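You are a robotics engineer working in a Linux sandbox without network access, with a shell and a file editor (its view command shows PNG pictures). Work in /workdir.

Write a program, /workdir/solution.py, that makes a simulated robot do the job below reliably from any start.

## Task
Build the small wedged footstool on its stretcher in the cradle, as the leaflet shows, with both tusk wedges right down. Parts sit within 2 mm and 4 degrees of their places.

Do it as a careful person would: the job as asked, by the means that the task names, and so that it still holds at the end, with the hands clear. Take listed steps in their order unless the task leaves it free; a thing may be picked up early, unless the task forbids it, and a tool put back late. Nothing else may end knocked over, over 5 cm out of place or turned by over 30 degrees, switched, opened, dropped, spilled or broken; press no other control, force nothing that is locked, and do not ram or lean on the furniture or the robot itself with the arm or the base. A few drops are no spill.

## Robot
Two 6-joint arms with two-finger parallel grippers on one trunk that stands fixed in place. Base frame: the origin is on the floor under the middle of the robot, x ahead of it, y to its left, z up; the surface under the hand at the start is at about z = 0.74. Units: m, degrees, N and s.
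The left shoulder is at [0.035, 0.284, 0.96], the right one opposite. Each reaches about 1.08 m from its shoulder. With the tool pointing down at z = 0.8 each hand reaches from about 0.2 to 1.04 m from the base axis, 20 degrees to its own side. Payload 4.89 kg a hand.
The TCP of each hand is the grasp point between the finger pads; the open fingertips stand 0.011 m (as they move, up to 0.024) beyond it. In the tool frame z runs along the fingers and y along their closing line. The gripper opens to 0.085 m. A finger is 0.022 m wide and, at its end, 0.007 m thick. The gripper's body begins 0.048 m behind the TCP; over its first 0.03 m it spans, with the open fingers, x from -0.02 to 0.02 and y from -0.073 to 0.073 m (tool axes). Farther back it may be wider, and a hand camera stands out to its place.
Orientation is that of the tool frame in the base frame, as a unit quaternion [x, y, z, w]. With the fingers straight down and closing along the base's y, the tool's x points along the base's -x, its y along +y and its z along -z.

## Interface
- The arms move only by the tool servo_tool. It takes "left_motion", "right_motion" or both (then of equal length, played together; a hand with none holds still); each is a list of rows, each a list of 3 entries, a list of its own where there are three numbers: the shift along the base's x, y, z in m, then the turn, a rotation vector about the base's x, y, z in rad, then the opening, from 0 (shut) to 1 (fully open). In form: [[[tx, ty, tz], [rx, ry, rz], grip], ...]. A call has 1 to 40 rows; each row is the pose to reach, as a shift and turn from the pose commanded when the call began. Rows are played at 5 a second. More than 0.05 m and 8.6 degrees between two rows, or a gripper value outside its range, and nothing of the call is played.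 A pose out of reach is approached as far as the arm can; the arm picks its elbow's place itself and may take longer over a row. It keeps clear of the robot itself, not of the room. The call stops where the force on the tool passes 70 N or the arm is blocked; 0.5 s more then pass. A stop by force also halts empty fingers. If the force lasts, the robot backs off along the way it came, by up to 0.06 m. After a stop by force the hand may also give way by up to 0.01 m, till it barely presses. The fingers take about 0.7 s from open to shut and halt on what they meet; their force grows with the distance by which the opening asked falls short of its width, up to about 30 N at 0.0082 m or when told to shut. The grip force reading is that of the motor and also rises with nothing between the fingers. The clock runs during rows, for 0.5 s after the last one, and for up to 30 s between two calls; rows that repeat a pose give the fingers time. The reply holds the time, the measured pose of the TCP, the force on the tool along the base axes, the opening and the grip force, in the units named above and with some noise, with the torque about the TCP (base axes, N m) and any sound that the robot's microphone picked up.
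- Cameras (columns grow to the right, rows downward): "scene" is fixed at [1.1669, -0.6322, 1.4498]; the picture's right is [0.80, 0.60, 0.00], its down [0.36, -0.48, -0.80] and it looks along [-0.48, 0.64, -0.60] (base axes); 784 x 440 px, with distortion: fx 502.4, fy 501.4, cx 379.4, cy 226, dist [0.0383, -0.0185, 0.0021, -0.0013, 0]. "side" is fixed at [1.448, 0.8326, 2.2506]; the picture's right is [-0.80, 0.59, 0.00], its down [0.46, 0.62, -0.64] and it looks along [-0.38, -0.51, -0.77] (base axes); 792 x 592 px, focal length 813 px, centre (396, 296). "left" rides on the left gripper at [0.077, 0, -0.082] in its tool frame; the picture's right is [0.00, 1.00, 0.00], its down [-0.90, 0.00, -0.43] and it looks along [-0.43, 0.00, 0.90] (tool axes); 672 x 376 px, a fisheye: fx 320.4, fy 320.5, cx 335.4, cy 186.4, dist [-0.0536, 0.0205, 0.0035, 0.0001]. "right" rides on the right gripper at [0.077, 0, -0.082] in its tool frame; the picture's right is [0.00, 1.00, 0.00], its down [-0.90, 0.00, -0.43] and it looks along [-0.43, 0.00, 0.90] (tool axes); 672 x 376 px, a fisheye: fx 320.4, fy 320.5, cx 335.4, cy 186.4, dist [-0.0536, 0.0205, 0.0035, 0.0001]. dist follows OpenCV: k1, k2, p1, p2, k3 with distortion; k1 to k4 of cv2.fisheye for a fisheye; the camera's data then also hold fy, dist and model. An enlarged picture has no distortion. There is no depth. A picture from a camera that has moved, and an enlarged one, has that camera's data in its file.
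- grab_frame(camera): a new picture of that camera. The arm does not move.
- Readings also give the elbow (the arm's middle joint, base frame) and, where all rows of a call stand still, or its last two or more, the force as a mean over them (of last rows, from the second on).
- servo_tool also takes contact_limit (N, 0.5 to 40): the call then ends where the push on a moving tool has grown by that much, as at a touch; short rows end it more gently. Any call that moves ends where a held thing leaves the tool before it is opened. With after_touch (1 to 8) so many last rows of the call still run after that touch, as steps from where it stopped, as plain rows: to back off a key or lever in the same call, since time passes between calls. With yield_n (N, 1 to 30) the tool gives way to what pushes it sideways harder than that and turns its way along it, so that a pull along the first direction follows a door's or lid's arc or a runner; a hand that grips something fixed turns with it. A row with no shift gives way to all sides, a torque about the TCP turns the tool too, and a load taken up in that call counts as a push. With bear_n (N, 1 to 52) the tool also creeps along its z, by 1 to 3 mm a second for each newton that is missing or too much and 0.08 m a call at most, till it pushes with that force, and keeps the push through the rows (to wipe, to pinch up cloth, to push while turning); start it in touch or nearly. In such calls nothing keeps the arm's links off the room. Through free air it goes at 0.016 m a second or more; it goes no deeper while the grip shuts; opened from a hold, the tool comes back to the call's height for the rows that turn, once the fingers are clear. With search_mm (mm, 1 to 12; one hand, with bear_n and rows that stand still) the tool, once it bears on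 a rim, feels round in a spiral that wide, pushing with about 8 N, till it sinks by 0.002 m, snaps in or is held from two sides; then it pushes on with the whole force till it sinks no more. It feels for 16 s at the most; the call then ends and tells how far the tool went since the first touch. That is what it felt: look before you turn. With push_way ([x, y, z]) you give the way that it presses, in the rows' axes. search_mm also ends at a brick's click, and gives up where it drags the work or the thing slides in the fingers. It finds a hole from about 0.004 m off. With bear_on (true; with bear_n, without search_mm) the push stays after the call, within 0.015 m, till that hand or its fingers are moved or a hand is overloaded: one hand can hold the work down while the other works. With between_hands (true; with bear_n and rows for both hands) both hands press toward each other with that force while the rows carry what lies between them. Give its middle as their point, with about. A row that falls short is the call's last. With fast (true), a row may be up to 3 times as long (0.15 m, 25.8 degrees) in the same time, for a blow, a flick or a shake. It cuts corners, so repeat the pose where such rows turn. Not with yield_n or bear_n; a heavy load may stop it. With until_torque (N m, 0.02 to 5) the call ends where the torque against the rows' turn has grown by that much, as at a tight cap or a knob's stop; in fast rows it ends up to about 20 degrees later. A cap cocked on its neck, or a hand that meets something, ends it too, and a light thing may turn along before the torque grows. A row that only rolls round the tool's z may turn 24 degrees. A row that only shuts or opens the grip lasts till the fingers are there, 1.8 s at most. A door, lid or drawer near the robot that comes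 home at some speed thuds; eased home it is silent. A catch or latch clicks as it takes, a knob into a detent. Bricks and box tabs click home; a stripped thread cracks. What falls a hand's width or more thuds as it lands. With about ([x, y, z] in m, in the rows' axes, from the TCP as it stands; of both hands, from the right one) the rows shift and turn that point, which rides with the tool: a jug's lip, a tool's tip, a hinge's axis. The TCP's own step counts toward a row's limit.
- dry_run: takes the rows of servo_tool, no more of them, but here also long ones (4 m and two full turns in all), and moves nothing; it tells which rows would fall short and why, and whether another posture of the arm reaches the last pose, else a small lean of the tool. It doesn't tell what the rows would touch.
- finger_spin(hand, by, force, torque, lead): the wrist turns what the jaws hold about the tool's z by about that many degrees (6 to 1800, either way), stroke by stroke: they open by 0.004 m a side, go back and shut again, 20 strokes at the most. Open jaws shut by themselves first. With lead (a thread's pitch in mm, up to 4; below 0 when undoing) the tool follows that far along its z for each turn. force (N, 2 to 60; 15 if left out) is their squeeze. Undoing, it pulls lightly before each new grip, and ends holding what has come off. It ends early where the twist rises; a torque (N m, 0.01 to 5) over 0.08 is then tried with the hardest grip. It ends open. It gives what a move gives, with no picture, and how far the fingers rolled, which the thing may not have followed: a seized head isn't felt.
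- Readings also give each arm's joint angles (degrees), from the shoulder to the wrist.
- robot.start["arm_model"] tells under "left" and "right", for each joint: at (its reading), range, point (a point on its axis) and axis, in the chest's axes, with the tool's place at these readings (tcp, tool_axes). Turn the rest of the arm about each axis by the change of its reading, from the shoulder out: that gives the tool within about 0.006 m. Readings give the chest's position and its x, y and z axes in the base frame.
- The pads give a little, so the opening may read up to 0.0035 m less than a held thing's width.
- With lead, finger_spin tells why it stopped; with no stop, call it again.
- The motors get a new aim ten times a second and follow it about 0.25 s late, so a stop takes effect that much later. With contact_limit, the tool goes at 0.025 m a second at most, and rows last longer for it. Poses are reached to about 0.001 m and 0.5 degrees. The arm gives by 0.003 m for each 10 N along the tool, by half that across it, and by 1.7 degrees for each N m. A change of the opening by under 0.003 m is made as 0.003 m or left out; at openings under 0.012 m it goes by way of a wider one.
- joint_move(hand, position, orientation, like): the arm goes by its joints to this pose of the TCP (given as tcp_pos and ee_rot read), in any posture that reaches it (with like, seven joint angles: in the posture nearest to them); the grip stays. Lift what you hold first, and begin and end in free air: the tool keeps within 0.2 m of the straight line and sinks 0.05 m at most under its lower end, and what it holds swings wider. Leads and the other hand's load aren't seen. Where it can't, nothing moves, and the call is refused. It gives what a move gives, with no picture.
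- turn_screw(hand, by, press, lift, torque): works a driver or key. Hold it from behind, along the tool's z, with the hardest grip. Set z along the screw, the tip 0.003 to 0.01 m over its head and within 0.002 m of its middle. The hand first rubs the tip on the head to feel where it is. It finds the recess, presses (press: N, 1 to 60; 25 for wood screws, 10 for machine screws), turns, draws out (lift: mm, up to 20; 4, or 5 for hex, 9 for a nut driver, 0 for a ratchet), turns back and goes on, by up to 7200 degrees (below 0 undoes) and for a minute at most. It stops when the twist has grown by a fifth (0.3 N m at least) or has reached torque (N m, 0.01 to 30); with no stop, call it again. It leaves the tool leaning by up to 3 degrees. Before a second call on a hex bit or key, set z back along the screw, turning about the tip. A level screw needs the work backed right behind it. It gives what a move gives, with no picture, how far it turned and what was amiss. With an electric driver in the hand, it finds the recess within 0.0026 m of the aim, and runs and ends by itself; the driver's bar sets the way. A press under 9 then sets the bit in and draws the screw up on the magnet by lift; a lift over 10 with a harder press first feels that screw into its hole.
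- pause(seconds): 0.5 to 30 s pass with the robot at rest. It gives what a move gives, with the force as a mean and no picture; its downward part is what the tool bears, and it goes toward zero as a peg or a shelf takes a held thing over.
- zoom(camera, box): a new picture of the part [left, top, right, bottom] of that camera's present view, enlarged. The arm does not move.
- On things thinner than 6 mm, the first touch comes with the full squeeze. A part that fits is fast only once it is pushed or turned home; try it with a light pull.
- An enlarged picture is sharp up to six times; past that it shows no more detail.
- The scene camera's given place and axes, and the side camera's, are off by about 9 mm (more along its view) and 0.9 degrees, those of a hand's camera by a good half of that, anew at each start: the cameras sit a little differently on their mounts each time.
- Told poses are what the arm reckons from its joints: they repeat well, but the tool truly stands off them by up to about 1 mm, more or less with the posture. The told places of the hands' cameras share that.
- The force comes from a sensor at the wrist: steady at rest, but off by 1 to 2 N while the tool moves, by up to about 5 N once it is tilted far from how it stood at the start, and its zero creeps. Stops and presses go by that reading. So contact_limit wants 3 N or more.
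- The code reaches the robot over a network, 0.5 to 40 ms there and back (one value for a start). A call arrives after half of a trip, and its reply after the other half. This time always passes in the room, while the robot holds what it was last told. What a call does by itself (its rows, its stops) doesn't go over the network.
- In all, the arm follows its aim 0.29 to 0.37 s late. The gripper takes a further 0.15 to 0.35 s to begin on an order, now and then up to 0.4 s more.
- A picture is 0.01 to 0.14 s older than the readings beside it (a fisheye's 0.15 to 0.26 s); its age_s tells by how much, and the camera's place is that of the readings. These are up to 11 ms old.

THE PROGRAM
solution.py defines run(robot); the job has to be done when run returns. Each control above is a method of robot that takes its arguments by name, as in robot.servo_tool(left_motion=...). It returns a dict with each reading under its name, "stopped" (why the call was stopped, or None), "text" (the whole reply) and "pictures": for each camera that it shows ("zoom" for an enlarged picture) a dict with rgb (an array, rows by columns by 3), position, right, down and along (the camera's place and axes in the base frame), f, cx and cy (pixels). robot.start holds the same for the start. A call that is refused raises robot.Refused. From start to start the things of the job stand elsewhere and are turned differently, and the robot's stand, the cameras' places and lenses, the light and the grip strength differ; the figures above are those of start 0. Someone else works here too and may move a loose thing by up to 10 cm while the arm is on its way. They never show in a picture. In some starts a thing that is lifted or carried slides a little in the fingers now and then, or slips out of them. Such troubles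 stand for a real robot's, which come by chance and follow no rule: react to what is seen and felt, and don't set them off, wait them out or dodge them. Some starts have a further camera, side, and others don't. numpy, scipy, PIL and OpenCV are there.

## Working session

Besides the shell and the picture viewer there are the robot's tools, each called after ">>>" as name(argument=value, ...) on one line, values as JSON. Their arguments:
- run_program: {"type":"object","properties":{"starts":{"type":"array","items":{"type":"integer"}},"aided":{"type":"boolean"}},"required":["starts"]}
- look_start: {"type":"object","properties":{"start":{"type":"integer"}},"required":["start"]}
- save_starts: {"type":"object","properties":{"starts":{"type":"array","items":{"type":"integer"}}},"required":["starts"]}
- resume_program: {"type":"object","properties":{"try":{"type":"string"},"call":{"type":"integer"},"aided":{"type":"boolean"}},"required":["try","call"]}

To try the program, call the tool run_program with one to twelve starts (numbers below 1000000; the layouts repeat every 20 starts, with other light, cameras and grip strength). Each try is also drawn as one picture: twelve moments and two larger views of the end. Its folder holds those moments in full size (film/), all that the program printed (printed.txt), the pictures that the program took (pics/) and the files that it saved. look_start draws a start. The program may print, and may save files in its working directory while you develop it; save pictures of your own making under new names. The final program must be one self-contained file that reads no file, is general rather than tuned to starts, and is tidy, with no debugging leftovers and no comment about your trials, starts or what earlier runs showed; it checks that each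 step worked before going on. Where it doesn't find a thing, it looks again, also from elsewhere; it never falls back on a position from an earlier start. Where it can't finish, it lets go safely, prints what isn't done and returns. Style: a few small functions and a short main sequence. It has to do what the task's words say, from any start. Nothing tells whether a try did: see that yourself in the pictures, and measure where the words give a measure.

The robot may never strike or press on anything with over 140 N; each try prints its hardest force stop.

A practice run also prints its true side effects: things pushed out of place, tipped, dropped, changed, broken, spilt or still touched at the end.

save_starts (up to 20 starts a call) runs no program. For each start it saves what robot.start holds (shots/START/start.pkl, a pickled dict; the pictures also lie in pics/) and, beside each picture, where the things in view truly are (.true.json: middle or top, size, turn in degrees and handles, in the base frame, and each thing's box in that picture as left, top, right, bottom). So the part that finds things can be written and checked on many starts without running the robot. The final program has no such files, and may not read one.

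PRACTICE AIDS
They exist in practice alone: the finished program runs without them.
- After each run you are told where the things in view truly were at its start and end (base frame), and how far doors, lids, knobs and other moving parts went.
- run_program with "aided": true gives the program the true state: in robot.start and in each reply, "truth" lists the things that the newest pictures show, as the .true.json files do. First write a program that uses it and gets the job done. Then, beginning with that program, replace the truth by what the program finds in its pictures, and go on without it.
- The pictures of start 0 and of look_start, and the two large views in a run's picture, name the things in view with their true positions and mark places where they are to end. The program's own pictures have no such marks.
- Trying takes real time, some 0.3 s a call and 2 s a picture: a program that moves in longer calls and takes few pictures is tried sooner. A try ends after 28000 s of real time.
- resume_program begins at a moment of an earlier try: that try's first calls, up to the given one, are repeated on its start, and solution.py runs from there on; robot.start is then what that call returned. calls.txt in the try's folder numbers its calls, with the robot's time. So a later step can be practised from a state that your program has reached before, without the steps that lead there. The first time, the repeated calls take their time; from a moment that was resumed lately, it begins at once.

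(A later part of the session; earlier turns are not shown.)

```bash
cd /workdir && ls && ls runs | tail -5 && wc -l src/* && cat dev/build.sh && cat src/10_geometry* src/20_models*
```

```text
__pycache__
dev
pics
runs
shots
solution.py
src
start0
tmp
025_start107
025_start108
025_start109
025_start110
025_start111
  172 src/10_geometry.py
  100 src/20_models.py
  258 src/30_vision.py
  103 src/40_arm.py
  145 src/50_space.py
  150 src/60_find.py
  297 src/70_handle.py
  177 src/80_job.py
 1402 total
#!/bin/bash
cd /workdir; cat src/*.py "$@" > solution.py; python -m py_compile solution.py && wc -l solution.py
"""Builds the wedged footstool: both ends onto the stretcher, both tusk wedges, then the seat.

Solid models of the parts are fitted to the edges in the cameras' pictures; the same models serve to
choose grasps and paths. Poses are 4 x 4 matrices in metres, the models' corners are in millimetres.
"""
from collections import namedtuple
from contextlib import contextmanager, suppress
from functools import cached_property, lru_cache, partial
from itertools import combinations, product

import cv2
import numpy as np
from scipy.ndimage import maximum_filter1d
from scipy.optimize import least_squares
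from scipy.spatial import ConvexHull, cKDTree
from scipy.spatial.transform import Rotation

MM = 0.001
X, Y, Z = np.eye(3)
RNG = np.random.default_rng(0)


class Mishap(Exception):
    """A step did not go as it should."""


def first(candidates):
    """The first of the candidates that is of any use, or None."""
    return next(filter(None, candidates), None)


# ---------------------------------------------------------------- geometry

def pose(place=(0, 0, 0), turn=(0, 0, 0)):
    """The pose with this place and this rotation vector (degrees)."""
    result = np.eye(4)
    result[:3, :3] = Rotation.from_rotvec(turn, degrees=True).as_matrix()
    result[:3, 3] = place
    return result


def shift(x=0, y=0, z=0):
    return pose(np.array([x, y, z]) * MM)


def turn(x=0, y=0, z=0):
    return pose(turn=(x, y, z))


def inv(at):
    return np.linalg.inv(at)


def apply(at, points):
    """Points carried by one pose, or by each of a stack of poses."""
    return np.atleast_2d(points) @ np.swapaxes(at[..., :3, :3], -1, -2) + at[..., None, :3, 3]


def turn_of(at):
    return Rotation.from_matrix(at[..., :3, :3]).as_rotvec(degrees=True)


def nudged(at, step):
    """The pose shifted by step[:3] (m) and turned about its own origin by step[3:] (rad)."""
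    result = np.broadcast_to(at, step.shape[:-1] + (4, 4)).copy()
    result[..., :3, :3] = Rotation.from_rotvec(step[..., 3:]).as_matrix() @ result[..., :3, :3]
    result[..., :3, 3] += step[..., :3]
    return result


def step_between(a, b):
    """The step that nudges pose a to pose b."""
    return np.r_[b[:3, 3] - a[:3, 3], np.radians(turn_of(b @ inv(a)))]


def apart(a, b):
    """Distance (mm) and angle (degrees) between two poses."""
    return np.linalg.norm(a[:3, 3] - b[:3, 3]) / MM, np.linalg.norm(turn_of(inv(a) @ b))


def levelled(at):
    """The pose turned the least so that one of its axes stands plumb."""
    axis = at[:3, np.abs(at[2, :3]).argmax()]
    hinge = np.cross(axis * np.sign(axis[2]), Z)
    return nudged(at, np.r_[0, 0, 0, unit(hinge) * np.arcsin(np.linalg.norm(hinge))])


def unit(vectors):
    return vectors / (np.linalg.norm(vectors, axis=-1, keepdims=True) + 1e-12)


def leeway(x, y, z, roll, pitch, yaw):
    """How far a pose may be off, from millimetres and degrees."""
    return np.r_[np.array([x, y, z]) * MM, np.radians([roll, pitch, yaw])]


class Shape:
    """A union of convex solids, with points sampled along its edges and over its skin."""

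    def __init__(self, solids, spacing, half_turns=''):
        self.symmetries = np.array([np.eye(4)] + [turn(**{axis: 180}) for axis in half_turns])
        self.solids = [np.array(corners, float) * MM for corners in solids]
        hulls = [ConvexHull(corners) for corners in self.solids]
        self.planes = [np.unique(hull.equations.round(8), axis=0) for hull in hulls]
        self.corners = np.vstack(self.solids)
        self.edges, self.tangents = self._sample_edges(spacing * MM)
        runs = np.abs(self.tangents).argmax(1)
        self.weights = len(runs) / 3 / np.bincount(runs)[runs].clip(len(runs) / 6)
        self.cloud = np.vstack([self.corners, self.edges, self._sample_skin(hulls)])

    def like(self, at, reference):
        """Of the poses in which the shape looks as it does at this one, the nearest to the reference."""
        return min(at @ self.symmetries, key=lambda variant: apart(variant, reference)[1])

    def resting(self, at):
        """The pose, turned like this one, in which the shape rests on the ground over the origin."""
        return pose(-np.r_[at[:2, 3], apply(at, self.corners)[:, 2].min()]) @ at

    def distance(self, points):
        """Roughly how far outside the shape the points lie; negative inside."""
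        return np.min([(points @ p[:, :3].T + p[:, 3]).max(-1) for p in self.planes], axis=0)

    def hides(self, eye, points):
        """Which of the points the shape hides from the eye."""
        hidden = np.zeros(len(points), bool)
        for planes in self.planes:
            start = planes[:, :3] @ eye + planes[:, 3] + 0.05 * MM
            rate = (points - eye) @ planes[:, :3].T + 1e-12
            enters = np.where(rate < 0, -start / rate, 0).max(1, initial=0)
            leaves = np.where(rate > 0, -start / rate, 1).min(1, initial=1)
            hidden |= enters < leaves
        return hidden

    @cached_property
    def aspects(self):
        """For each of the DIRECTIONS, a choice of the edge points that show from there."""
        shown = [np.flatnonzero(~self.hides(2 * way, self.edges)) for way in DIRECTIONS]
        shares = [np.cumsum(self.weights[points]) / self.weights[points].sum() for points in shown]
        marks = np.arange(0.5, 80) / 80
        return np.array([points[np.searchsorted(share, marks)] for points, share in zip(shown, shares)])

    def _sample_edges(self, spacing):
        points, tangents = [], []
        for corners, planes in zip(self.solids, self.planes):
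            on_face = np.abs(corners @ planes[:, :3].T + planes[:, 3]).T < 1e-6
            for one, another in combinations(on_face, 2):
                shared = np.unique(corners[one & another], axis=0)
                if len(shared) > 1:
                    run = shared[-1] - shared[0]
                    count = int(np.linalg.norm(run) / spacing + 0.5)
                    points += [shared[0] + run * (i + 0.5) / count for i in range(count)]
                    tangents += [run / max(count, 1)] * count
        points, tangents = np.array(points), np.array(tangents)
        across = unit(np.cross(tangents, [0.31, 0.53, 0.79]))
        angles = np.linspace(0, np.pi, 8, endpoint=False)[:, None, None]
        ring = 0.05 * MM * (np.cos(angles) * across + np.sin(angles) * unit(np.cross(tangents, across)))
        ahead, behind = self.distance(points + ring) < 0, self.distance(points - ring) < 0
        crease = (ahead == behind).any(0) & ~(ahead & behind).all(0)
        return points[crease], tangents[crease]

    @staticmethod
    def _sample_skin(hulls, count=1000):
        triangles = np.vstack([hull.points[hull.simplices] for hull in hulls])
        sides = triangles[:, 1:] - triangles[:, :1]
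        areas = np.linalg.norm(np.cross(sides[:, 0], sides[:, 1]), axis=1)
        drawn = RNG.choice(len(areas), count, p=areas / areas.sum())
        return np.einsum('nk,nkd->nd', RNG.dirichlet([1, 1, 1], count), triangles[drawn])


DIRECTIONS = unit(np.array([way for way in product((-3, -1, 1, 3), repeat=3) if max(np.abs(way)) == 3]))


# ---------------------------------------------------------------- models

def box(x, y, z):
    """Corners of a box; each extent is a tuple of bounds or a half width."""
    return list(product(*[(-e, e) if np.isscalar(e) else e for e in (x, y, z)]))


def mirrored(axis, *solids):
    flip = np.where(np.arange(3) == axis, -1, 1)
    return [np.array(solid) * sign for solid in solids for sign in (1, flip)]


STRETCHER = Shape([box(75, 12, 24)] + mirrored(
    0, box((75, 92), 12, 15), *mirrored(1, box((92, 111), (4.5, 12), 15)),
    box((111, 124), 12, 15) + box((128,), 11, 12)), spacing=3, half_turns='xyz')
END = Shape([box(9, 12.5, (-50, -13.5)), box(9, 12.5, (17.5, 56))] + mirrored(
    1, box(9, (12.5, 30), (-50, 56)), box(9, (30, 60), (-74, 56)),
    box(9, (23, 45), (56, 71)) + box(7, (25, 43), (74,))), spacing=4, half_turns='z')
SEAT = Shape(mirrored(1, box(45, (19, 62), 8)) + mirrored(
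    0, box((45, 74.5), 62, 8), box((93.5, 120), 62, 8), box((74.5, 93.5), 22.5, 8),
    *mirrored(1, box((74.5, 93.5), (45.5, 62), 8))), spacing=4, half_turns='xyz')
WEDGE = Shape([box(9.4, 8, (13.5, 33.5)),
               box((-9.4, 7.3), 4, (13.5,)) + box((-9.4, 1.9), 4, (-29.5,)) + box((-7.9, 0), 2.5, (-33.5,))], spacing=2)
JIG = Shape([box(170, 430, (-12, 0)),
             box((-46.5, 6.5), 45, (0, 52)), box((-46.5, -32.5), 45, (52, 74)), box((-7.5, 6.5), 45, (52, 74)),
             box((64, 96), (-318, -204), (0, 50)),
             box((-145, -15), (-282.5, -274.5), (0, 14)), box((-145, -15), (-255.5, -247.5), (0, 14)),
             box((-122.5, -114.5), (225, 355), (0, 14)), box((-95.5, -87.5), (225, 355), (0, 14)),
             box((-10, 100), (230, 240), (0, 12)), box((-10, 100), (350, 360), (0, 12))], spacing=8)
LEAFLET = Shape([box((93, 96), 210, (1,)) + box((-47, -44), 210, (265,)), box(96, 210, (0, 1))], spacing=12)

# Where things lie by the jig when the kit is laid out, and where parts belong on the stretcher (right, left).
CRADLE = shift(-20, 0, 76) @ turn(z=90)
RACKS = {STRETCHER: [CRADLE], END: [shift(-80, -265, 74) @ turn(z=90), shift(-105, 290, 74)],
         SEAT: [shift(45, 295, 20) @ turn(z=90)], WEDGE: [shift(80, y, 36.5) @ turn(z=90) for y in (-290.5, -230.5)]}
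LEAFLET_PLACE = shift(-290, 0, -12)
TENONS = [turn(z=180), turn()]
HOMES = {END: [tenon @ shift(84, 0, -2) for tenon in TENONS], SEAT: [shift(0, 0, 62)],
         WEDGE: [tenon @ shift(102.5, 0, 1.5) for tenon in TENONS]}


def fingertip(gap):
    """How far the fingertips stand beyond the TCP at this opening (mm)."""
    return np.sqrt(57 ** 2 - (gap / 2 - 5) ** 2) * 0.92 - 28.5


@lru_cache
def hand_shape(gap, with_camera=True):
    """Gripper, wrist and camera in the tool frame, at this opening (whole mm)."""
    pad, tip = gap / 2, fingertip(gap)
    finger = [box(11, (pad, pad + 7.5), (tip - 38, tip - 3)) + box(8, (pad, pad + 7.5), (tip,)),
              box(7.5, (pad + 7.5, pad + 13), (tip - 7,)) + box(7.5, (pad + 7.5, pad + 18), (tip - 38,)),
              box(18, (pad + 1, pad + 30), (tip - 36,)) + box(20, (4, 58 + gap * 0.18), (-48, -78))]
    wrist = [(44 * np.cos(a), 44 * np.sin(a), z) for a in np.arange(8) * np.pi / 4 for z in (-78, -290)]
    body = [box(20, 40, (-48, -78)), box((-62, -20), 22, (-72, -120)), wrist]
    return Shape(mirrored(1, *finger) + body + [box((55, 102), 20, (-78, -135))] * with_camera, spacing=4)


Grasp = namedtuple('Grasp', 'at width cost')
SLACK, WIDE_SLACK = 10, 14


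def grasps(point, closing, pointing, width, depths, leans, cost):
    """Grasps that close along one axis of a part and reach past the point along another, leaning about the first.
    Those that are listed first, and have the camera on the side of closing x pointing, cost least."""
    frame = pose(np.array(point) * MM, turn_of(np.column_stack([np.cross(closing, pointing), closing, pointing])))
    return [Grasp(frame @ turn(y=lean) @ turn(z=flip) @ shift(z=depth - fingertip(width)), width,
                  cost + abs(lean) / 4 + flip / 15 + 2 * (depths[0] - depth))
            for depth in depths for lean in {*leans, *np.negative(leans)} for flip in (0, 180)]


def usable(shape, *kinds):
    """The grasps at which the open hand is clear of the part, on all its like sides."""
    return [grasp._replace(at=symmetry @ grasp.at) for grasp in sum(kinds, [])
            if shape.distance(apply(grasp.at, hand_shape(round(grasp.width) + SLACK).cloud)).min() > MM
            for symmetry in shape.symmetries]


GRASPS = {
    END: usable(END, grasps((0, 0, 45), X, -Z, 18, [24, 15], [0], 0),
                grasps((0, 42, 45), X, unit(-Y - Z), 18, [12], [0, 20, 40], 15),
                grasps((0, 48, 0), X, -Y, 18, [12], [0, 20, 40], 15),
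                grasps((0, 45, -58), X, unit(Z - Y), 18, [12], [0, 20, 40], 25),
                grasps((0, 36.2, 2), Y, X, 47.5, [7], [0, 15, 165, 180], 15),
                grasps((0, 34, 65), Y, -Z, 22, [3, 1], [35, 45, 55], 30),
                grasps((0, 45, -62), Y, X, 30, [7, 3], [0, 30, 150, 180], 50)),
    WEDGE: usable(WEDGE, grasps((5, 0, 23.5), -Y, -Z, 16, [6.5], [0, 10, 17, 24, 31], 0),
                  grasps((0, 0, 23.5), -Y, -Z, 16, [6, 3, 0], [0, 20, 35, 45, 55, 70, 90, 110, 130], 15),
                  grasps((0, 0, 23.5), X, -Z, 18.7, [6, 3, 0], [0, 20, 35, 45, 55, 70, 90, 110, 130], 15),
                  grasps((-3.3, 0, -22), X, Z, 13, [6, 3, 0], [35, 50, 70, 90], 60),
                  grasps((-3.3, 0, -22), Y, Z, 8, [4, 1, -2], [35, 50, 70, 90], 60),
                  *[grasps((-3, 0, 0), Z, way, 67, [5, 2], [0, 20, 40], 70) for way in (X, -X, Y, -Y)]),
    SEAT: usable(SEAT, grasps((0, 40.5, 0), Y, -Z, 43, [15, 6, 3], [0, 15, 30], 0),
                 grasps((0, 50, 0), Z, -Y, 16, [14], [0, 25, 50], 45),
                 grasps((108, 0, 0), Z, -X, 16, [14], [0, 25, 50], 65)),
    STRETCHER: usable(STRETCHER, grasps((0, 0, 14), Y, -Z, 24, [12], [0, 20, 40], 0),
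                      grasps((0, 0, 0), Z, Y, 48, [10], [0, 20, 40], 10)),
}
```

```bash
cd /workdir && cat src/30_vision* src/40_arm*
```

```text
# ---------------------------------------------------------------- vision

class Body:
    """A shape at a pose: in the base frame, or in the tool frame of the arm that holds it."""

    def __init__(self, name, shape, at):
        self.name, self.shape, self.at, self.holder = name, shape, at, None

    def frame(self, view):
        """The frame that the pose is given in, as it stood for a picture."""
        return view.tools[self.holder] if self.holder else np.eye(4)

    def placed(self, view):
        return self.frame(view) @ self.at

    def settle(self):
        """Takes a free body that seems all but level to be so; tells whether it is."""
        level = not self.holder and apart(self.at, levelled(self.at))[1] < 2
        if level:
            self.at = levelled(self.at)
        return level

    def clashes(self, scene):
        """Whether a free body reaches well into another free part."""
        points = apply(self.at, self.shape.edges)
        others = [body for body in scene if body is not self and body.shape in GRASPS and not body.holder]
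        return not self.holder and any(body.depth(points) > 3 * MM for body in others)

    def sunk(self, scene):
        """Whether a free part has its first solid, which is a wedge's head, inside the jig."""
        core = apply(self.at, self.shape.solids[0].mean(0))
        return not self.holder and any(body.depth(core) > 0 for body in scene if body.shape is JIG)

    def depth(self, points):
        """How far the deepest of the points lies inside a free body."""
        return -self.shape.distance(apply(inv(self.at), points)).min()


class View:
    """An undistorted picture by a hand's camera, with the hands as they stood when it was taken."""

    def __init__(self, arm, picture, arms):
        self.arm, self.told, self.sway = arm, camera_pose(picture), np.zeros(6)
        self.focal, self.centre = picture['f'], np.array([picture['cx'], picture['cy']]) - 0.5
        self.image = cv2.GaussianBlur(np.asarray(picture['rgb'], np.float32), (0, 0), 1.0)
        self.extent = np.array(self.image.shape[1::-1])
        self.tools = {each: each.tool for each in arms}
        self.hands = [Body('hand', hand_shape(round(each.gap), each is not arm), each.tool) for each in arms]
        self.map_edges()

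    @property
    def at(self):
        return self.told @ nudged(np.eye(4), self.arm.mount_error + self.sway)

    def project(self, points):
        local = apply(inv(self.at), points)
        return self.focal * local[..., :2] / np.maximum(local[..., 2:], 0.01) + self.centre

    def visible_edges(self, body, scene):
        """Those edge points of the body that lie in the picture, hidden by neither a body nor a hand."""
        points = apply(body.placed(self), body.shape.edges)
        pixels = self.project(points)
        seen = ((pixels > 6) & (pixels < self.extent - 7)).all(1)
        for other in dict.fromkeys([body] + scene + self.hands):
            back = inv(other.placed(self))
            seen[seen] = ~other.shape.hides((back @ self.at)[:3, 3], apply(back, points[seen]))
        return np.flatnonzero(seen)

    def map_edges(self, explained=()):
        """Notes, for twelve directions, how far each pixel is from an edge that faces that way and that
        belongs to none of the explained bodies."""
        image = np.log(cv2.GaussianBlur(self.image, (0, 0), 1.0) + 30) * 1000
        slopes = [cv2.Sobel(image, cv2.CV_32F, *order).astype(np.int16) for order in ((1, 0), (0, 1))]
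        edges = cv2.Canny(*slopes, 130, 260, L2gradient=True)
        for body in explained:
            chosen = self.visible_edges(body, explained)
            strokes = body.shape.edges[chosen, None] + body.shape.tangents[chosen, None] * [[-0.5], [0.5]]
            cv2.polylines(edges, np.int32(self.project(apply(body.placed(self), strokes)) + 0.5), False, 0, 5)
        rows, columns = np.nonzero(edges)
        doubled = ((slopes[0][rows, columns] + 1j * slopes[1][rows, columns]) ** 2).sum(1)
        plain = np.ones((12, *edges.shape), np.uint8)
        plain[:, rows, columns] = np.abs(np.angle(doubled * np.exp(-1j * np.arange(12)[:, None] * np.pi / 6))) > 0.5
        self.edge_distances = np.uint8([np.minimum(cv2.distanceTransform(way, cv2.DIST_L2, 3), 255) for way in plain])
        self.edge_distances[:, [0, -1]] = self.edge_distances[:, :, [0, -1]] = 255

    def likeness(self, shape, seen, reach):
        """For each pose in the camera's frame, the share of the shape's edges with one like them within reach."""
        seen = np.float32(seen)
        aspect = shape.aspects[np.argmin(np.einsum('nji,nj->ni', seen[:, :3, :3], seen[:, :3, 3]) @ DIRECTIONS.T, 1)]
        x, y, z = apply(seen, np.float32(shape.edges)[aspect]).T
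        dx, dy, dz = (np.float32(shape.tangents)[aspect] @ seen[:, :3, :3].swapaxes(1, 2)).T
        scale = self.focal / np.maximum(z, 0.01)
        column = np.clip(x * scale + self.centre[0] + 0.5, 0, self.extent[0] - 1).astype(int)
        row = np.clip(y * scale + self.centre[1] + 0.5, 0, self.extent[1] - 1).astype(int)
        way = np.rint(np.arctan2(z * dx - x * dz, y * dz - z * dy) * 12 / np.pi).astype(int)
        alike, unlike = (np.maximum(1 - self.edge_distances[(way + k) % 12, row, column] / (reach * MM * scale + 1), 0)
                         for k in (0, 6))
        return (alike - 0.5 * unlike).mean(0)

    def edge_offsets(self, pixels, normals, reach):
        """Offset (px) of the likeliest edge along each normal within its reach, and its clarity (0 to 1)."""
        steps = np.arange(-int(reach.max()) - 3, int(reach.max()) + 4)
        along = normals[:, ::-1] * [1, -1]
        lines = pixels[:, None] + steps[:, None] * normals[:, None]
        colours = np.mean([cv2.remap(self.image, (lines + k * along[:, None]).astype(np.float32), None,
                                     cv2.INTER_LINEAR, borderMode=cv2.BORDER_REPLICATE) for k in (-3, -1, 1, 3)], 0)
        slope = np.linalg.norm(colours[:, 2:] - colours[:, :-2], axis=2)
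        before, here, after = slope[:, :-2], slope[:, 1:-1], slope[:, 2:]
        offsets = steps[2:-2] + 0.5 * (after - before) / np.maximum(2 * here - before - after, 1e-6)
        contrast = here / (np.linalg.norm(colours[:, 2:-2], axis=2) + 60)
        clarity = contrast ** 2 / (contrast ** 2 + 0.03 ** 2)
        clarity *= (here >= before) & (here > after) & (np.abs(offsets) < reach[:, None])
        best = np.arange(len(pixels)), np.argmax(clarity * np.exp(-(offsets / reach[:, None]) ** 2), axis=1)
        return offsets[best] * (clarity[best] > 0), clarity[best]

    def match(self, body, chosen, reach):
        """Matches chosen edge points: misses (m), clarities, a pixel's size there (m), and how the misses
        depend on a nudge of the body and of the camera."""
        placed, eye = body.placed(self), self.at
        points = apply(placed, body.shape.edges[chosen])
        local = apply(inv(eye), points)
        across = unit(np.cross(local, body.shape.tangents[chosen] @ placed[:3, :3].T @ eye[:3, :3]))
        pixel = local[:, 2] / self.focal * np.linalg.norm(across[:, :2], axis=1) + 1e-9
        offsets, clarity = self.edge_offsets(self.project(points), unit(across[:, :2]), np.clip(reach / pixel, 2, 80))
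        frame = eye[:3, :3].T @ placed[:3, :3] @ body.at[:3, :3].T
        lever = body.shape.edges[chosen] @ body.at[:3, :3].T
        by_body = np.hstack([across @ frame, np.cross(lever, across @ frame)])
        return offsets * pixel, clarity, pixel, by_body, -np.hstack([across, np.cross(local, across)])


SEEN, SURE = 0.42, 0.55
SWAY = leeway(0.25, 0.25, 0.25, 0.03, 0.03, 0.03)
MOUNT_PLAY = leeway(5, 5, 5, 0.6, 0.6, 0.6)


def fit(views, free, scene, reaches=(2.5, 1.5, 0.8)):
    """Fits the bodies, and the cameras of any arms, that free gives a leeway to the pictures' edges, which are
    sought within ever shorter reaches (mm)."""
    bodies = [item for item in free if isinstance(item, Body)]
    slots = {item: np.arange(6) + 6 * i for i, item in enumerate([*free, *views])}
    prior = np.concatenate([free.get(item, SWAY) for item in slots]) ** -2.0
    moved = np.zeros(len(prior))
    for view in views:
        view.sway = np.zeros(6)
    for reach in np.array(reaches) * MM:
        pairs = [(view, body, view.visible_edges(body, scene)) for view in views for body in bodies]
        for _ in range(3):
            normal, pull = np.diag(prior), -prior * moved
            for view, body, chosen in (pair for pair in pairs if len(pair[2])):
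                miss, clarity, pixel, by_body, by_camera = view.match(body, chosen, reach)
                items = [item for item in (body, view, view.arm) if item in slots]
                slot = np.concatenate([slots[item] for item in items])
                rows = np.hstack([by_body] + [by_camera] * (len(items) - 1))
                scale = np.maximum(reach / 2.5, 0.8 * pixel)
                weight = clarity / (1 + (miss / scale) ** 2) ** 2 / (1.5 * scale) ** 2
                normal[np.ix_(slot, slot)] += rows.T * weight @ rows
                pull[slot] += rows.T @ (weight * miss)
            step = np.linalg.solve(normal, pull)
            moved += step
            for item, slot in slots.items():
                if item in bodies:
                    item.at = nudged(item.at, step[slot])
                elif item in views:
                    item.sway += step[slot]
                else:
                    item.mount_error += step[slot]


def support(views, body, scene):
    """The share of the body's visible edges that the pictures confirm."""
    confirmed, total = 0, 10
    for view in views:
        chosen = view.visible_edges(body, scene)
        if len(chosen):
            miss, clarity, pixel, _, _ = view.match(body, chosen, 0.8 * MM)
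            nearness = np.exp(-(miss / np.maximum(0.5 * MM, 1.2 * pixel)) ** 2)
            confirmed += body.shape.weights[chosen] @ (clarity * nearness)
            total += body.shape.weights[chosen].sum()
    return confirmed / total


def scattered(at, spread, count):
    return nudged(at, RNG.normal(size=(count, 6)) * spread)


def sift(rate, poses, stride, reach):
    """Lets many guessed poses climb toward a higher rating in ever shorter random strides, dropping the poorest
    as they go. The best come first."""
    for count, rounds in ((1500, 8), (400, 15), (120, 25), (40, 30)):
        scores = np.concatenate([rate(poses[i:i + 2000], reach) for i in range(0, len(poses), 2000)])
        best = np.argsort(-scores)[:min(count, len(poses) // 3)]
        poses, scores = poses[best], scores[best]
        for _ in range(rounds):
            tried = scattered(poses, stride * (RNG.random((len(poses), 6)) < 0.5), len(poses))
            rated = rate(tried, reach)
            poses[rated > scores], scores = tried[rated > scores], np.maximum(rated, scores)
        stride, reach = stride * 0.55, reach * 0.6
    return poses[np.argsort(-scores)]


def rating(views, body):
    """Rates poses of the body by all the pictures."""
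    return lambda poses, reach: sum(view.likeness(body.shape, inv(view.at) @ body.frame(view) @ poses, reach)
                                    for view in views)


def best_fit(views, body, scene, guesses, play):
    """Fits the body from each guess and keeps the best pose, in doubt a level one that clashes with no other part;
    tells its support."""
    results = []
    for guess in guesses:
        body.at = guess
        fit(views, {body: play}, scene)
        confirmed = 0 if body.sunk(scene) else support(views, body, scene)
        results.append((confirmed + 0.04 * body.settle() - 0.15 * body.clashes(scene), confirmed, body.at))
    _, confirmed, body.at = max(results, key=lambda result: result[0])
    return confirmed


def track(views, body, scene, play):
    """Follows a body that has moved by about the play at most, or somewhat farther straight up or down; tells
    its support."""
    before, rate = body.at, rating(views, body)
    spreads = zip(play * [[1, 1, 1, 1, 1, 1], [1, 1, 1, 0, 0, 0], [0.1, 0.1, 2, 0, 0, 0]], (2000, 2000, 300))
    nearby = [sift(rate, scattered(before, spread, count), spread / 2, 8)[0] for spread, count in spreads]
    confirmed = best_fit(views, body, scene, [before] + nearby, play / 3)
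    if confirmed < SEEN:
        body.at = before
    return confirmed


def calibrate(views, jig):
    """Finds how the cameras sit on their mounts: the jig is sought in each picture alone, then all are reconciled."""
    play = {jig: leeway(15, 15, 15, 0.02, 0.02, 1.5), **{view.arm: MOUNT_PLAY for view in views}}
    marks = []
    for view in views:
        alone = sift(rating([view], jig), scattered(jig.at, play[jig], 1000), leeway(4, 4, 4, 0.4, 0.4, 0.5), 16)[0]
        points = JIG.edges[view.visible_edges(jig, [])][::10]
        marks.append((view, points, view.project(apply(alone, points))))

    def misses(steps, guess=jig.at):
        for item, step in zip(play, steps.reshape(-1, 6)):
            if item is jig:
                jig.at = nudged(guess, step * play[jig])
            else:
                item.mount_error = step * MOUNT_PLAY
        return np.concatenate([steps] + [(view.project(apply(jig.at, points)) - pixels).ravel() / 3
                                         for view, points, pixels in marks])

    misses(least_squares(misses, np.zeros(6 * len(play)), loss='soft_l1').x)
    fit(views, play, [], (6, 4, 3, 2))


def camera_pose(picture):
    axes = np.column_stack([picture[key] for key in ('right', 'down', 'along')])
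    return pose(picture['position'], turn_of(axes))


# ---------------------------------------------------------------- arms

class Arm:
    """An arm with its gripper and its camera; side is 1 on the left and -1 on the right."""
    UPPER, FORE, OFFSET, WRIST, HAND = 0.425, 0.392, 0.134, 0.1, 0.242
    BERTHS = np.repeat([0.105, 0.095, 0.075, 0.08, 0.08], 8)

    def __init__(self, robot, name, side):
        self.robot, self.name, self.side = robot, name, side
        self.base = np.add(robot.start['chest position'], robot.start['arm_model'][name]['point'][0])
        self.read(robot.start)
        self.lens = robot.grab_frame(camera=name)['pictures'][name]
        self.mount, self.mount_error = inv(self.tool) @ camera_pose(self.lens), np.zeros(6)
        self.opening = min(self.gap / 85, 1)
        self.rest = pose(self.base + [0.47, 0, 0.14], (0, 180, 0))

    def read(self, reply):
        turned = Rotation.from_quat(reply[f'{self.name}_ee_rot']).as_rotvec(degrees=True)
        self.tool = pose(reply[f'{self.name}_tcp_pos'], turned)
        self.gap = max(reply[f'{self.name}_finger_gap'] / MM, 0)
        self.force = np.array(reply[f'{self.name}_wrist_force'])

    def play(self, steps, **options):
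        """Plays one call's rows and tells why it stopped, if it did."""
        rows = [[list(step[:3]), list(step[3:]), self.opening] for step in steps]
        reply = self.robot.servo_tool(**{f'{self.name}_motion': rows}, **options)
        self.read(reply)
        return reply['stopped']

    def move(self, *path, speed=200, touch=None):
        """Goes through the poses at up to this speed (mm/s). Tells whether a touch of so many newtons ended it."""
        poses = [self.tool]
        for target in path:
            last, (distance, angle) = poses[-1], apart(poses[-1], target)
            count = int(max(distance * 5 / speed, angle / min(8, speed / 10))) + 1
            poses += [nudged(last, step_between(last, target) * (k + 1) / count) for k in range(count)]
        poses += poses[-1:] * 2
        for done in range(0, len(poses) - 1, 22):
            steps = [step_between(poses[done], target) for target in poses[done + 1:done + 23]]
            stopped = self.play(steps, **({'contact_limit': touch} if touch else {}))
            if stopped and (not touch or 'left the tool' in stopped):
                raise Mishap(stopped)
            if stopped:
                return True
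        return False

    def grip(self, gap):
        """Drives the fingers to this gap (mm)."""
        if self.opening != min(gap / 85, 1):
            self.opening = min(gap / 85, 1)
            self.play(np.zeros((3, 6)))

    def picture(self, target, radius):
        """An enlarged picture of what lies within this radius (mm) of the target."""
        ray = apply(inv(self.tool @ self.mount), target)[0]
        extent = np.array(self.lens['rgb'].shape[1::-1])
        middle = [self.lens['cx'], self.lens['cy']] + self.lens['f'] * unit(ray[:2]) * np.arccos(unit(ray)[2])
        middle = np.clip(middle, 60, extent - 60)
        half = np.clip(self.lens['f'] * np.arctan(radius * MM / np.linalg.norm(ray)), 56, 240)
        half = np.minimum(half, np.minimum(middle, extent - middle))
        corners = [int(edge) for edge in (*middle - half, *middle + half)]
        return self.robot.zoom(camera=self.name, box=corners)['pictures']['zoom']

    def wrist_axes(self, places, pointing):
        """For TCPs and the ways that the fingers point: the wrist, the elbow's axis and the middle wrist joint's."""
        wrist = places - self.HAND * pointing
        x, y, _ = (wrist - self.base).T
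        heading = np.arctan2(y, x) + self.side * np.arcsin(np.minimum(self.OFFSET / np.hypot(x, y), 1))
        across = np.stack([-np.sin(heading), np.cos(heading), 0 * heading], -1)
        return wrist, across, unit(np.cross(pointing, across))

    def roll(self, tools):
        """The angle (degrees) of the last joint at these poses of the tool."""
        ahead = self.wrist_axes(tools[:, :3, 3], tools[:, :3, 2])[2]
        return np.degrees(np.arctan2((ahead * tools[:, :3, 1]).sum(1), -(ahead * tools[:, :3, 0]).sum(1)))

    def posture(self, tools):
        """For poses of the tool: points along the arm's links, and how much of its range it needs (1 is all)."""
        wrist, across, ahead = self.wrist_axes(tools[:, :3, 3], tools[:, :3, 2])
        inward = -self.side * self.OFFSET * across
        span = wrist - self.WRIST * ahead - inward - self.base
        length = np.linalg.norm(span, axis=1, keepdims=True)
        along = np.minimum((self.UPPER ** 2 - self.FORE ** 2 + length ** 2) / (2 * length), self.UPPER)
        elbow = self.base + unit(span) * along + np.cross(unit(span), across) * np.sqrt(self.UPPER ** 2 - along ** 2)
        joints = [self.base + inward, elbow + inward, elbow, self.base + span, self.base + span + inward, wrist]
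        links = np.hstack([np.linspace(a, b, 8, axis=1) for a, b in zip(joints, joints[1:])])
        sideways = np.abs((across * tools[:, :3, 2]).sum(1))
        return links, np.max([length[:, 0] / 0.812, np.abs(self.roll(tools)) / 166, sideways / 0.91], axis=0)

    def way(self, start, target, spacing):
        """Poses in a straight line from start to target, turning the way that the last joint allows."""
        rolls = self.roll(np.array([start, target]))
        distance, angle = apart(start, target)
        count = int(max(distance, 5 * angle, 5 * np.ptp(rolls)) / spacing) + 2
        places, pointing = (np.linspace(start[:3, k], target[:3, k], count) for k in (3, 2))
        pointing, roll = unit(pointing), np.radians(np.linspace(*rolls, count))[:, None]
        ahead = self.wrist_axes(places, pointing)[2]
        x = -np.cos(roll) * ahead - np.sin(roll) * np.cross(pointing, ahead)
        tools = np.tile(np.eye(4), (count, 1, 1))
        tools[:, :3] = np.stack([x, np.cross(pointing, x), pointing, places], -1)
        return tools
```

```bash
cd /workdir && cat src/50_space* src/60_find*
```

```text
# ---------------------------------------------------------------- the workplace

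class Relief:
    """A height map of the table and of bodies on it, all grown by a margin (mm)."""

    def __init__(self, jig, bodies, margin):
        self.origin = jig.at[:2, 3] - 0.7
        self.heights = np.full((1400, 1400), jig.at[2, 3] + (margin - 12) * MM, np.float32)
        for body in bodies:
            for corners, planes in zip(body.shape.solids, body.shape.planes):
                corners, (a, b, c, d) = apply(body.at, corners), (planes @ inv(body.at)).T
                low, high = self.cells(corners.min(0) - margin * MM), self.cells(corners.max(0) + margin * MM) + 1
                x, y = (self.origin[k] + np.arange(low[k], high[k]) * MM for k in (0, 1))
                crossing = (margin * MM - d - a * x[:, None, None] - b * y[:, None]) / (c + 1e-9)
                top, bottom = crossing[..., c > -1e-9].min(2), crossing[..., c < -1e-9].max(2)
                patch = self.heights[low[0]:high[0], low[1]:high[1]]
                patch[:] = np.maximum(patch, np.where(top > bottom, top, 0))

    def cells(self, points):
        return np.clip((points[..., :2] - self.origin) / MM + 0.5, 0, 1399).astype(int)

    def lift(self, poses, cloud):
        """How far a cloud of points has to be raised from each of the poses to be clear."""
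        lifts = [np.zeros(0)]
        for done in range(0, len(poses), 100):
            points = apply(poses[done:done + 100], cloud)
            cells = self.cells(points)
            lifts.append((self.heights[cells[..., 0], cells[..., 1]] - points[..., 2]).max(1, initial=0))
        return np.concatenate(lifts)


class Shop:
    """The arms, and the things where they are thought to be."""

    def __init__(self, robot):
        self.arms = [Arm(robot, 'right', -1), Arm(robot, 'left', 1)]
        self.jig, self.leaflet = Body('jig', JIG, np.eye(4)), Body('leaflet', LEAFLET, LEAFLET_PLACE)
        self.stretcher, self.seat = Body('stretcher', STRETCHER, CRADLE), Body('seat', SEAT, RACKS[SEAT][0])
        self.ends = [Body('end', END, rack) for rack in RACKS[END]]
        self.wedges = [Body('wedge', WEDGE, rack) for rack in RACKS[WEDGE]]
        self.parts = [self.stretcher, *self.ends, self.seat, *self.wedges]
        self.bodies = [self.jig, self.leaflet, *self.parts]
        self.driven, self.mishaps = set(), 0

    def standing(self, but=None):
        return [body for body in self.bodies if body is not but and not body.holder]

    def mounted(self, but=()):
        """The stretcher and the parts that are on it."""
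        return [part for part in self.parts if part not in but and apart(part.at, self.stretcher.at)[0] < 125]

    def relief(self, margin, but=None):
        return Relief(self.jig, self.standing(but), margin)

    def other(self, arm):
        return self.arms[arm is self.arms[0]]

    def nearest_arms(self, part):
        return sorted(self.arms, key=lambda arm: -arm.side * part.at[1, 3])

    def allows(self, arm, tools):
        """Which poses of the tool the arm reaches with its links clear of the things and of the other arm, and
        without straying toward whatever stands beside the jig. An empty hand keeps a little of its range in reserve."""
        links, strain = arm.posture(tools)
        other, share = self.other(arm), 1 if any(part.holder is arm for part in self.parts) else 0.992
        things = cKDTree(np.vstack([apply(body.at, body.shape.cloud) for body in self.standing()]))
        limb = cKDTree(np.vstack([other.posture(other.tool[None])[0][0], apply(other.tool, [0, 0, -0.12])]))
        clear = things.query(links, distance_upper_bound=arm.BERTHS.max())[0] >= arm.BERTHS
        clear &= np.isinf(limb.query(links, distance_upper_bound=0.15)[0])
        bound = max(arm.side * self.jig.at[1, 3] + 0.58, arm.side * arm.rest[1, 3] + arm.OFFSET)
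        return (strain < share) & (clear & (arm.side * links[..., 1] < bound)).all(1)

    def view(self, arm, target, radius):
        return View(arm, arm.picture(target, radius), self.arms)


def route(shop, arm, start, target, cloud, relief, spacing):
    """A path that rises just enough for the cloud to clear the relief; None if the arm can't follow it."""
    way = arm.way(start, target, spacing)
    lift = relief.lift(way, cloud)
    needed = np.maximum(way[:, 2, 3], maximum_filter1d((way[:, 2, 3] + lift) * (lift > 0), 3))
    needed = np.minimum(np.maximum.accumulate(needed), np.maximum.accumulate(needed[::-1])[::-1])
    astray = not shop.allows(arm, start[None])[0]
    for extra in (0, 0.03, 0.06, 0.1):
        way[:, 2, 3] = needed + extra
        allowed = np.r_[shop.allows(arm, way[1:-1]), True]
        if allowed[allowed.argmax() if astray else 0:].all():
            return list(way)
    return None


def travel(shop, arm, target):
    """Takes an empty hand to the target, well clear of everything."""
    if max(apart(arm.tool, target)) < 2:
        return
    cloud = hand_shape(round(arm.gap)).cloud
    path = first(route(shop, arm, arm.tool, target, cloud, shop.relief(margin), margin) for margin in (30, 15, 8))
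    if not path:
        raise Mishap(f'there is no free way for the {arm.name} hand')
    arm.move(*path, target)
    if max(apart(arm.tool, target)) > 4 or np.linalg.norm(arm.force) > 12:
        raise Mishap(f'the {arm.name} hand was held up')


def ball_round(points, border):
    """Centre and radius (mm) of a ball that holds the points with this border."""
    centre = (points.min(0) + points.max(0)) / 2
    return centre, np.linalg.norm(points - centre, axis=1).max() / MM + border


def viewpoints(shop, arm, target):
    """Poses of the tool above everything on the table from which its camera has the target in plain sight."""
    leans = [turn(y=-15), turn(), turn(y=22), turn(x=22), turn(x=-22)]
    tools = np.array([turn(z=yaw) @ turn(y=180) @ lean for yaw in range(0, 360, 20) for lean in leans])
    sight = tools[:, :3, :3] @ unit(np.array([-3, 0, 4]))
    offset = tools[:, :3, :3] @ arm.mount[:3, 3]
    height = shop.jig.at[2, 3] + 0.29 + offset[:, 2:] - target[2]
    tools[:, :3, 3] = target + sight * height / sight[:, 2:] - offset
    return tools[shop.allows(arm, tools) & (shop.relief(20).lift(tools, hand_shape(85).cloud) == 0)]


def look_round(shop, arm, clouds, count, border=25):
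    """Pictures of the clouds of points from several sides, chosen so that none of the clouds is hidden, and with
    the hand leaning in different ways."""
    target, radius = ball_round(np.vstack(clouds), border)
    tools = viewpoints(shop, arm, target)
    if not len(tools):
        raise Mishap(f'the {arm.name} hand has nowhere to look from')
    eyes = (tools @ arm.mount)[:, :3, 3]
    points = np.vstack([RNG.choice(cloud, 80) for cloud in clouds])
    hidden = [[body.shape.hides(eye, apply(inv(body.at), points)) for eye in apply(inv(body.at), eyes)]
              for body in shop.standing()]
    merit = np.prod(1.02 - np.any(hidden, axis=0).reshape(-1, len(clouds), 80).mean(2), axis=1)
    views = []
    for _ in range(min(count, len(tools))):
        detour = np.abs(arm.roll(tools) - arm.roll(arm.tool[None]))
        best = np.argmax(merit * RNG.uniform(0.9, 1, len(tools)) / (1 + detour / 200))
        travel(shop, arm, tools[best])
        arm.grip(85)
        views.append(shop.view(arm, target, radius))
        merit *= np.minimum(np.linalg.norm(unit(eyes - target) - unit(eyes[best] - target), axis=1), 0.8) ** 2
        merit *= np.linalg.norm(tools[:, 2, :3] - tools[best, 2, :3], axis=1) + 0.1
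    return views


# ---------------------------------------------------------------- finding things

SIDES_UP = np.array([turn(), turn(x=180), turn(x=90), turn(x=-90), turn(y=90), turn(y=-90)])
JOSTLED = leeway(5, 5, 3, 2, 2, 3)
STILL = leeway(1, 1, 0.5, 0.3, 0.3, 0.5)


@contextmanager
def riding(parts, base):
    """Keeps the parts in their places on the base while that is located anew."""
    places = [inv(base.at) @ part.at for part in parts]
    try:
        yield
    finally:
        for part, place in zip(parts, places):
            part.at = base.at @ place


def reconcile(shop, views, bodies, arms=()):
    """Fits the bodies all at once; with the arms' cameras among them, they may all have to shift together."""
    play, reaches = (STILL * [10, 10, 20, 1, 1, 1], (3, 2, 1.5, 1, 0.8)) if arms else (STILL, (1.5, 0.8))
    fit(views, {**dict.fromkeys(bodies, play), **dict.fromkeys(arms, MOUNT_PLAY)}, shop.bodies, reaches)
    for body in bodies:
        body.settle()


def overview(shop):
    """Finds the jig and the leaflet roughly, in wide pictures from high above."""
    views = []
    for arm in shop.arms:
        for ahead, yaw in ((150, 12), (230, 40)):
            above = shift(ahead, -150 * arm.side, 30) @ arm.rest @ turn(z=yaw * arm.side)
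            arm.move(scattered(above, leeway(15, 15, 0, 0, 0, 4), 1)[0])
            views.append(shop.view(arm, apply(arm.tool @ arm.mount, Z)[0], 1000))
        arm.move(arm.rest)
    guesses = nudged(shift(800, 0, 752), RNG.uniform(-1, 1, (30000, 6)) * leeway(250, 300, 20, 0, 0, 180))
    shop.jig.at = sift(rating(views, shop.jig), guesses, leeway(15, 15, 6, 0, 0, 2.5), 25)[0]
    guesses = scattered(shop.jig.at @ LEAFLET_PLACE, leeway(60, 80, 0, 0, 0, 12), 10000)
    shop.leaflet.at = sift(rating(views, shop.leaflet), guesses, leeway(10, 10, 0, 0, 0, 2), 20)[0]
    return views


def find_jig(shop):
    """Finds the jig, the leaflet and how the cameras sit; gives close pictures of both halves of the jig."""
    with riding(shop.parts, shop.jig):
        wide, views = overview(shop), []
    for arm in shop.arms:
        half = np.array(box(120, (40 * arm.side, 360 * arm.side), (40,))) * MM
        views += look_round(shop, arm, [apply(shop.jig.at, half)], 4)
        travel(shop, arm, arm.rest)
    with riding(shop.parts, shop.jig):
        calibrate(wide + views, shop.jig)
    track(wide + views, shop.leaflet, shop.bodies, leeway(10, 10, 10, 0.01, 0.01, 2))
    return views


def follow(shop, views, parts, least):
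    """Tracks the parts, and tells those with less than this support, the most doubtful first. A stretcher that is
    wedged fast stays between its ends, however well the seat hides it."""
    supports = {part: track(views, part, shop.bodies, JOSTLED) for part in parts}
    if len(shop.driven) == 2:
        supports.pop(shop.stretcher, None)
    return [part for part in sorted(supports, key=supports.get) if supports[part] < least]


def survey(shop):
    """Finds everything: each part where it was last, at first in its rack, or else wherever it has got to."""
    views, free = find_jig(shop), [part for part in shop.parts if part not in shop.driven]
    with riding(shop.driven, shop.stretcher):
        missing = follow(shop, views, free, SURE)
        reconcile(shop, views, [shop.jig] + [part for part in free if part not in missing], shop.arms)
        if any(support([view for view in views if view.arm is arm], shop.jig, shop.bodies) < SEEN for arm in shop.arms):
            raise Mishap('the jig was not made out')
        for part in missing:
            last = part.at
            search(shop, views, part)
            seek(shop, part, part.at, last)


def fallen_poses(shop, shape, near, spread, count=50000):
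    """Random poses in which the shape lies or leans on the jig, spread (m) round a pose."""
    poses = SIDES_UP[RNG.integers(len(SIDES_UP), size=count)]
    tipped = RNG.random((count, 1)) < 0.5
    poses = nudged(poses, RNG.uniform(-1, 1, (count, 6)) * np.eye(6)[RNG.integers(3, 5, count)] * tipped)
    poses = nudged(poses, RNG.uniform(-np.pi, np.pi, (count, 1)) * np.eye(6)[5])
    poses[:, :2, 3] = near[:2, 3] + RNG.normal(size=(count, 2)) * spread
    propped = RNG.exponential(0.03, count) * (RNG.random(count) < 0.4)
    poses[:, 2, 3] = shop.jig.at[2, 3] + propped - apply(poses, shape.corners)[..., 2].min(1)
    return poses


def likely_poses(shop, views, part, poses):
    """The few different poses to which these lead in the pictures: near the jig, and off the leaflet's drawings."""
    rate, paper, likely = rating(views, part), Relief(shop.jig, [shop.leaflet], 0), []

    def merit(tried, reach):
        remote = (np.abs(apply(inv(shop.jig.at), tried[:, :3, 3])[:, :2]) > [0.25, 0.55]).any(1)
        return rate(tried, reach) - 100 * paper.lift(tried, part.shape.corners) - 10 * remote

    for at in sift(merit, poses, leeway(8, 8, 5, 8, 8, 10), 12):
        if all(max(apart(at, part.shape.like(other, at))) > 6 for other in likely):
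            likely.append(at)
    return likely[:6] + [likely[0] @ turn(z=180)]


def search(shop, views, part):
    """Looks for the part among the edges that nothing else explains, in its usual places and ever farther from
    where it was last; tells whether it was found."""
    last, others = part.at, shop.standing(but=part)
    for view in views:
        view.map_edges(others)
    guesses = [last] + [shop.jig.at @ rack for rack in RACKS[part.shape]]
    guesses += [shop.stretcher.at @ home @ shift(z=z) for home in HOMES.get(part.shape, []) for z in (0, 4, 18)]
    for spread in (0.04, 0.08, 0.14, 0.22):
        guesses += likely_poses(shop, views, part, fallen_poses(shop, part.shape, last, spread))
        vacant = [at for at in guesses if all(apart(at, body.at)[0] > 12 for body in others)]
        confirmed = best_fit(views, part, others, vacant, leeway(3, 3, 3, 5, 5, 5))
        if confirmed > SURE:
            break
        guesses = [part.at]
    if confirmed < SEEN:
        part.at = last
    return confirmed >= SEEN


def seek(shop, part, *poses):
    """Finds a part from close by that is somewhere near one of the poses, however it lies."""
    for at in poses:
        part.at = at
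        arm = shop.nearest_arms(part)[0]
        travel(shop, shop.other(arm), shop.other(arm).rest)
        views = look_round(shop, arm, [apply(at, part.shape.edges)], 3, border=60)
        travel(shop, arm, arm.rest)
        if search(shop, views, part):
            part.at = part.shape.like(part.at, shop.jig.at @ RACKS[part.shape][0])
            return
    raise Mishap(f'the {part.name} was not found')


def inspect(shop, arm, parts, count=3):
    """Looks closely at the parts and notes where they are; what else is on the stretcher is taken to go with it."""
    travel(shop, shop.other(arm), shop.other(arm).rest)
    views = look_round(shop, arm, [apply(part.at, part.shape.edges) for part in parts], count)
    with riding(shop.mounted(but=parts), shop.stretcher):
        missing = follow(shop, views, parts, SEEN)
        if missing:
            raise Mishap(f'the {missing[0].name} is not where it should be')
        reconcile(shop, views, parts)
```

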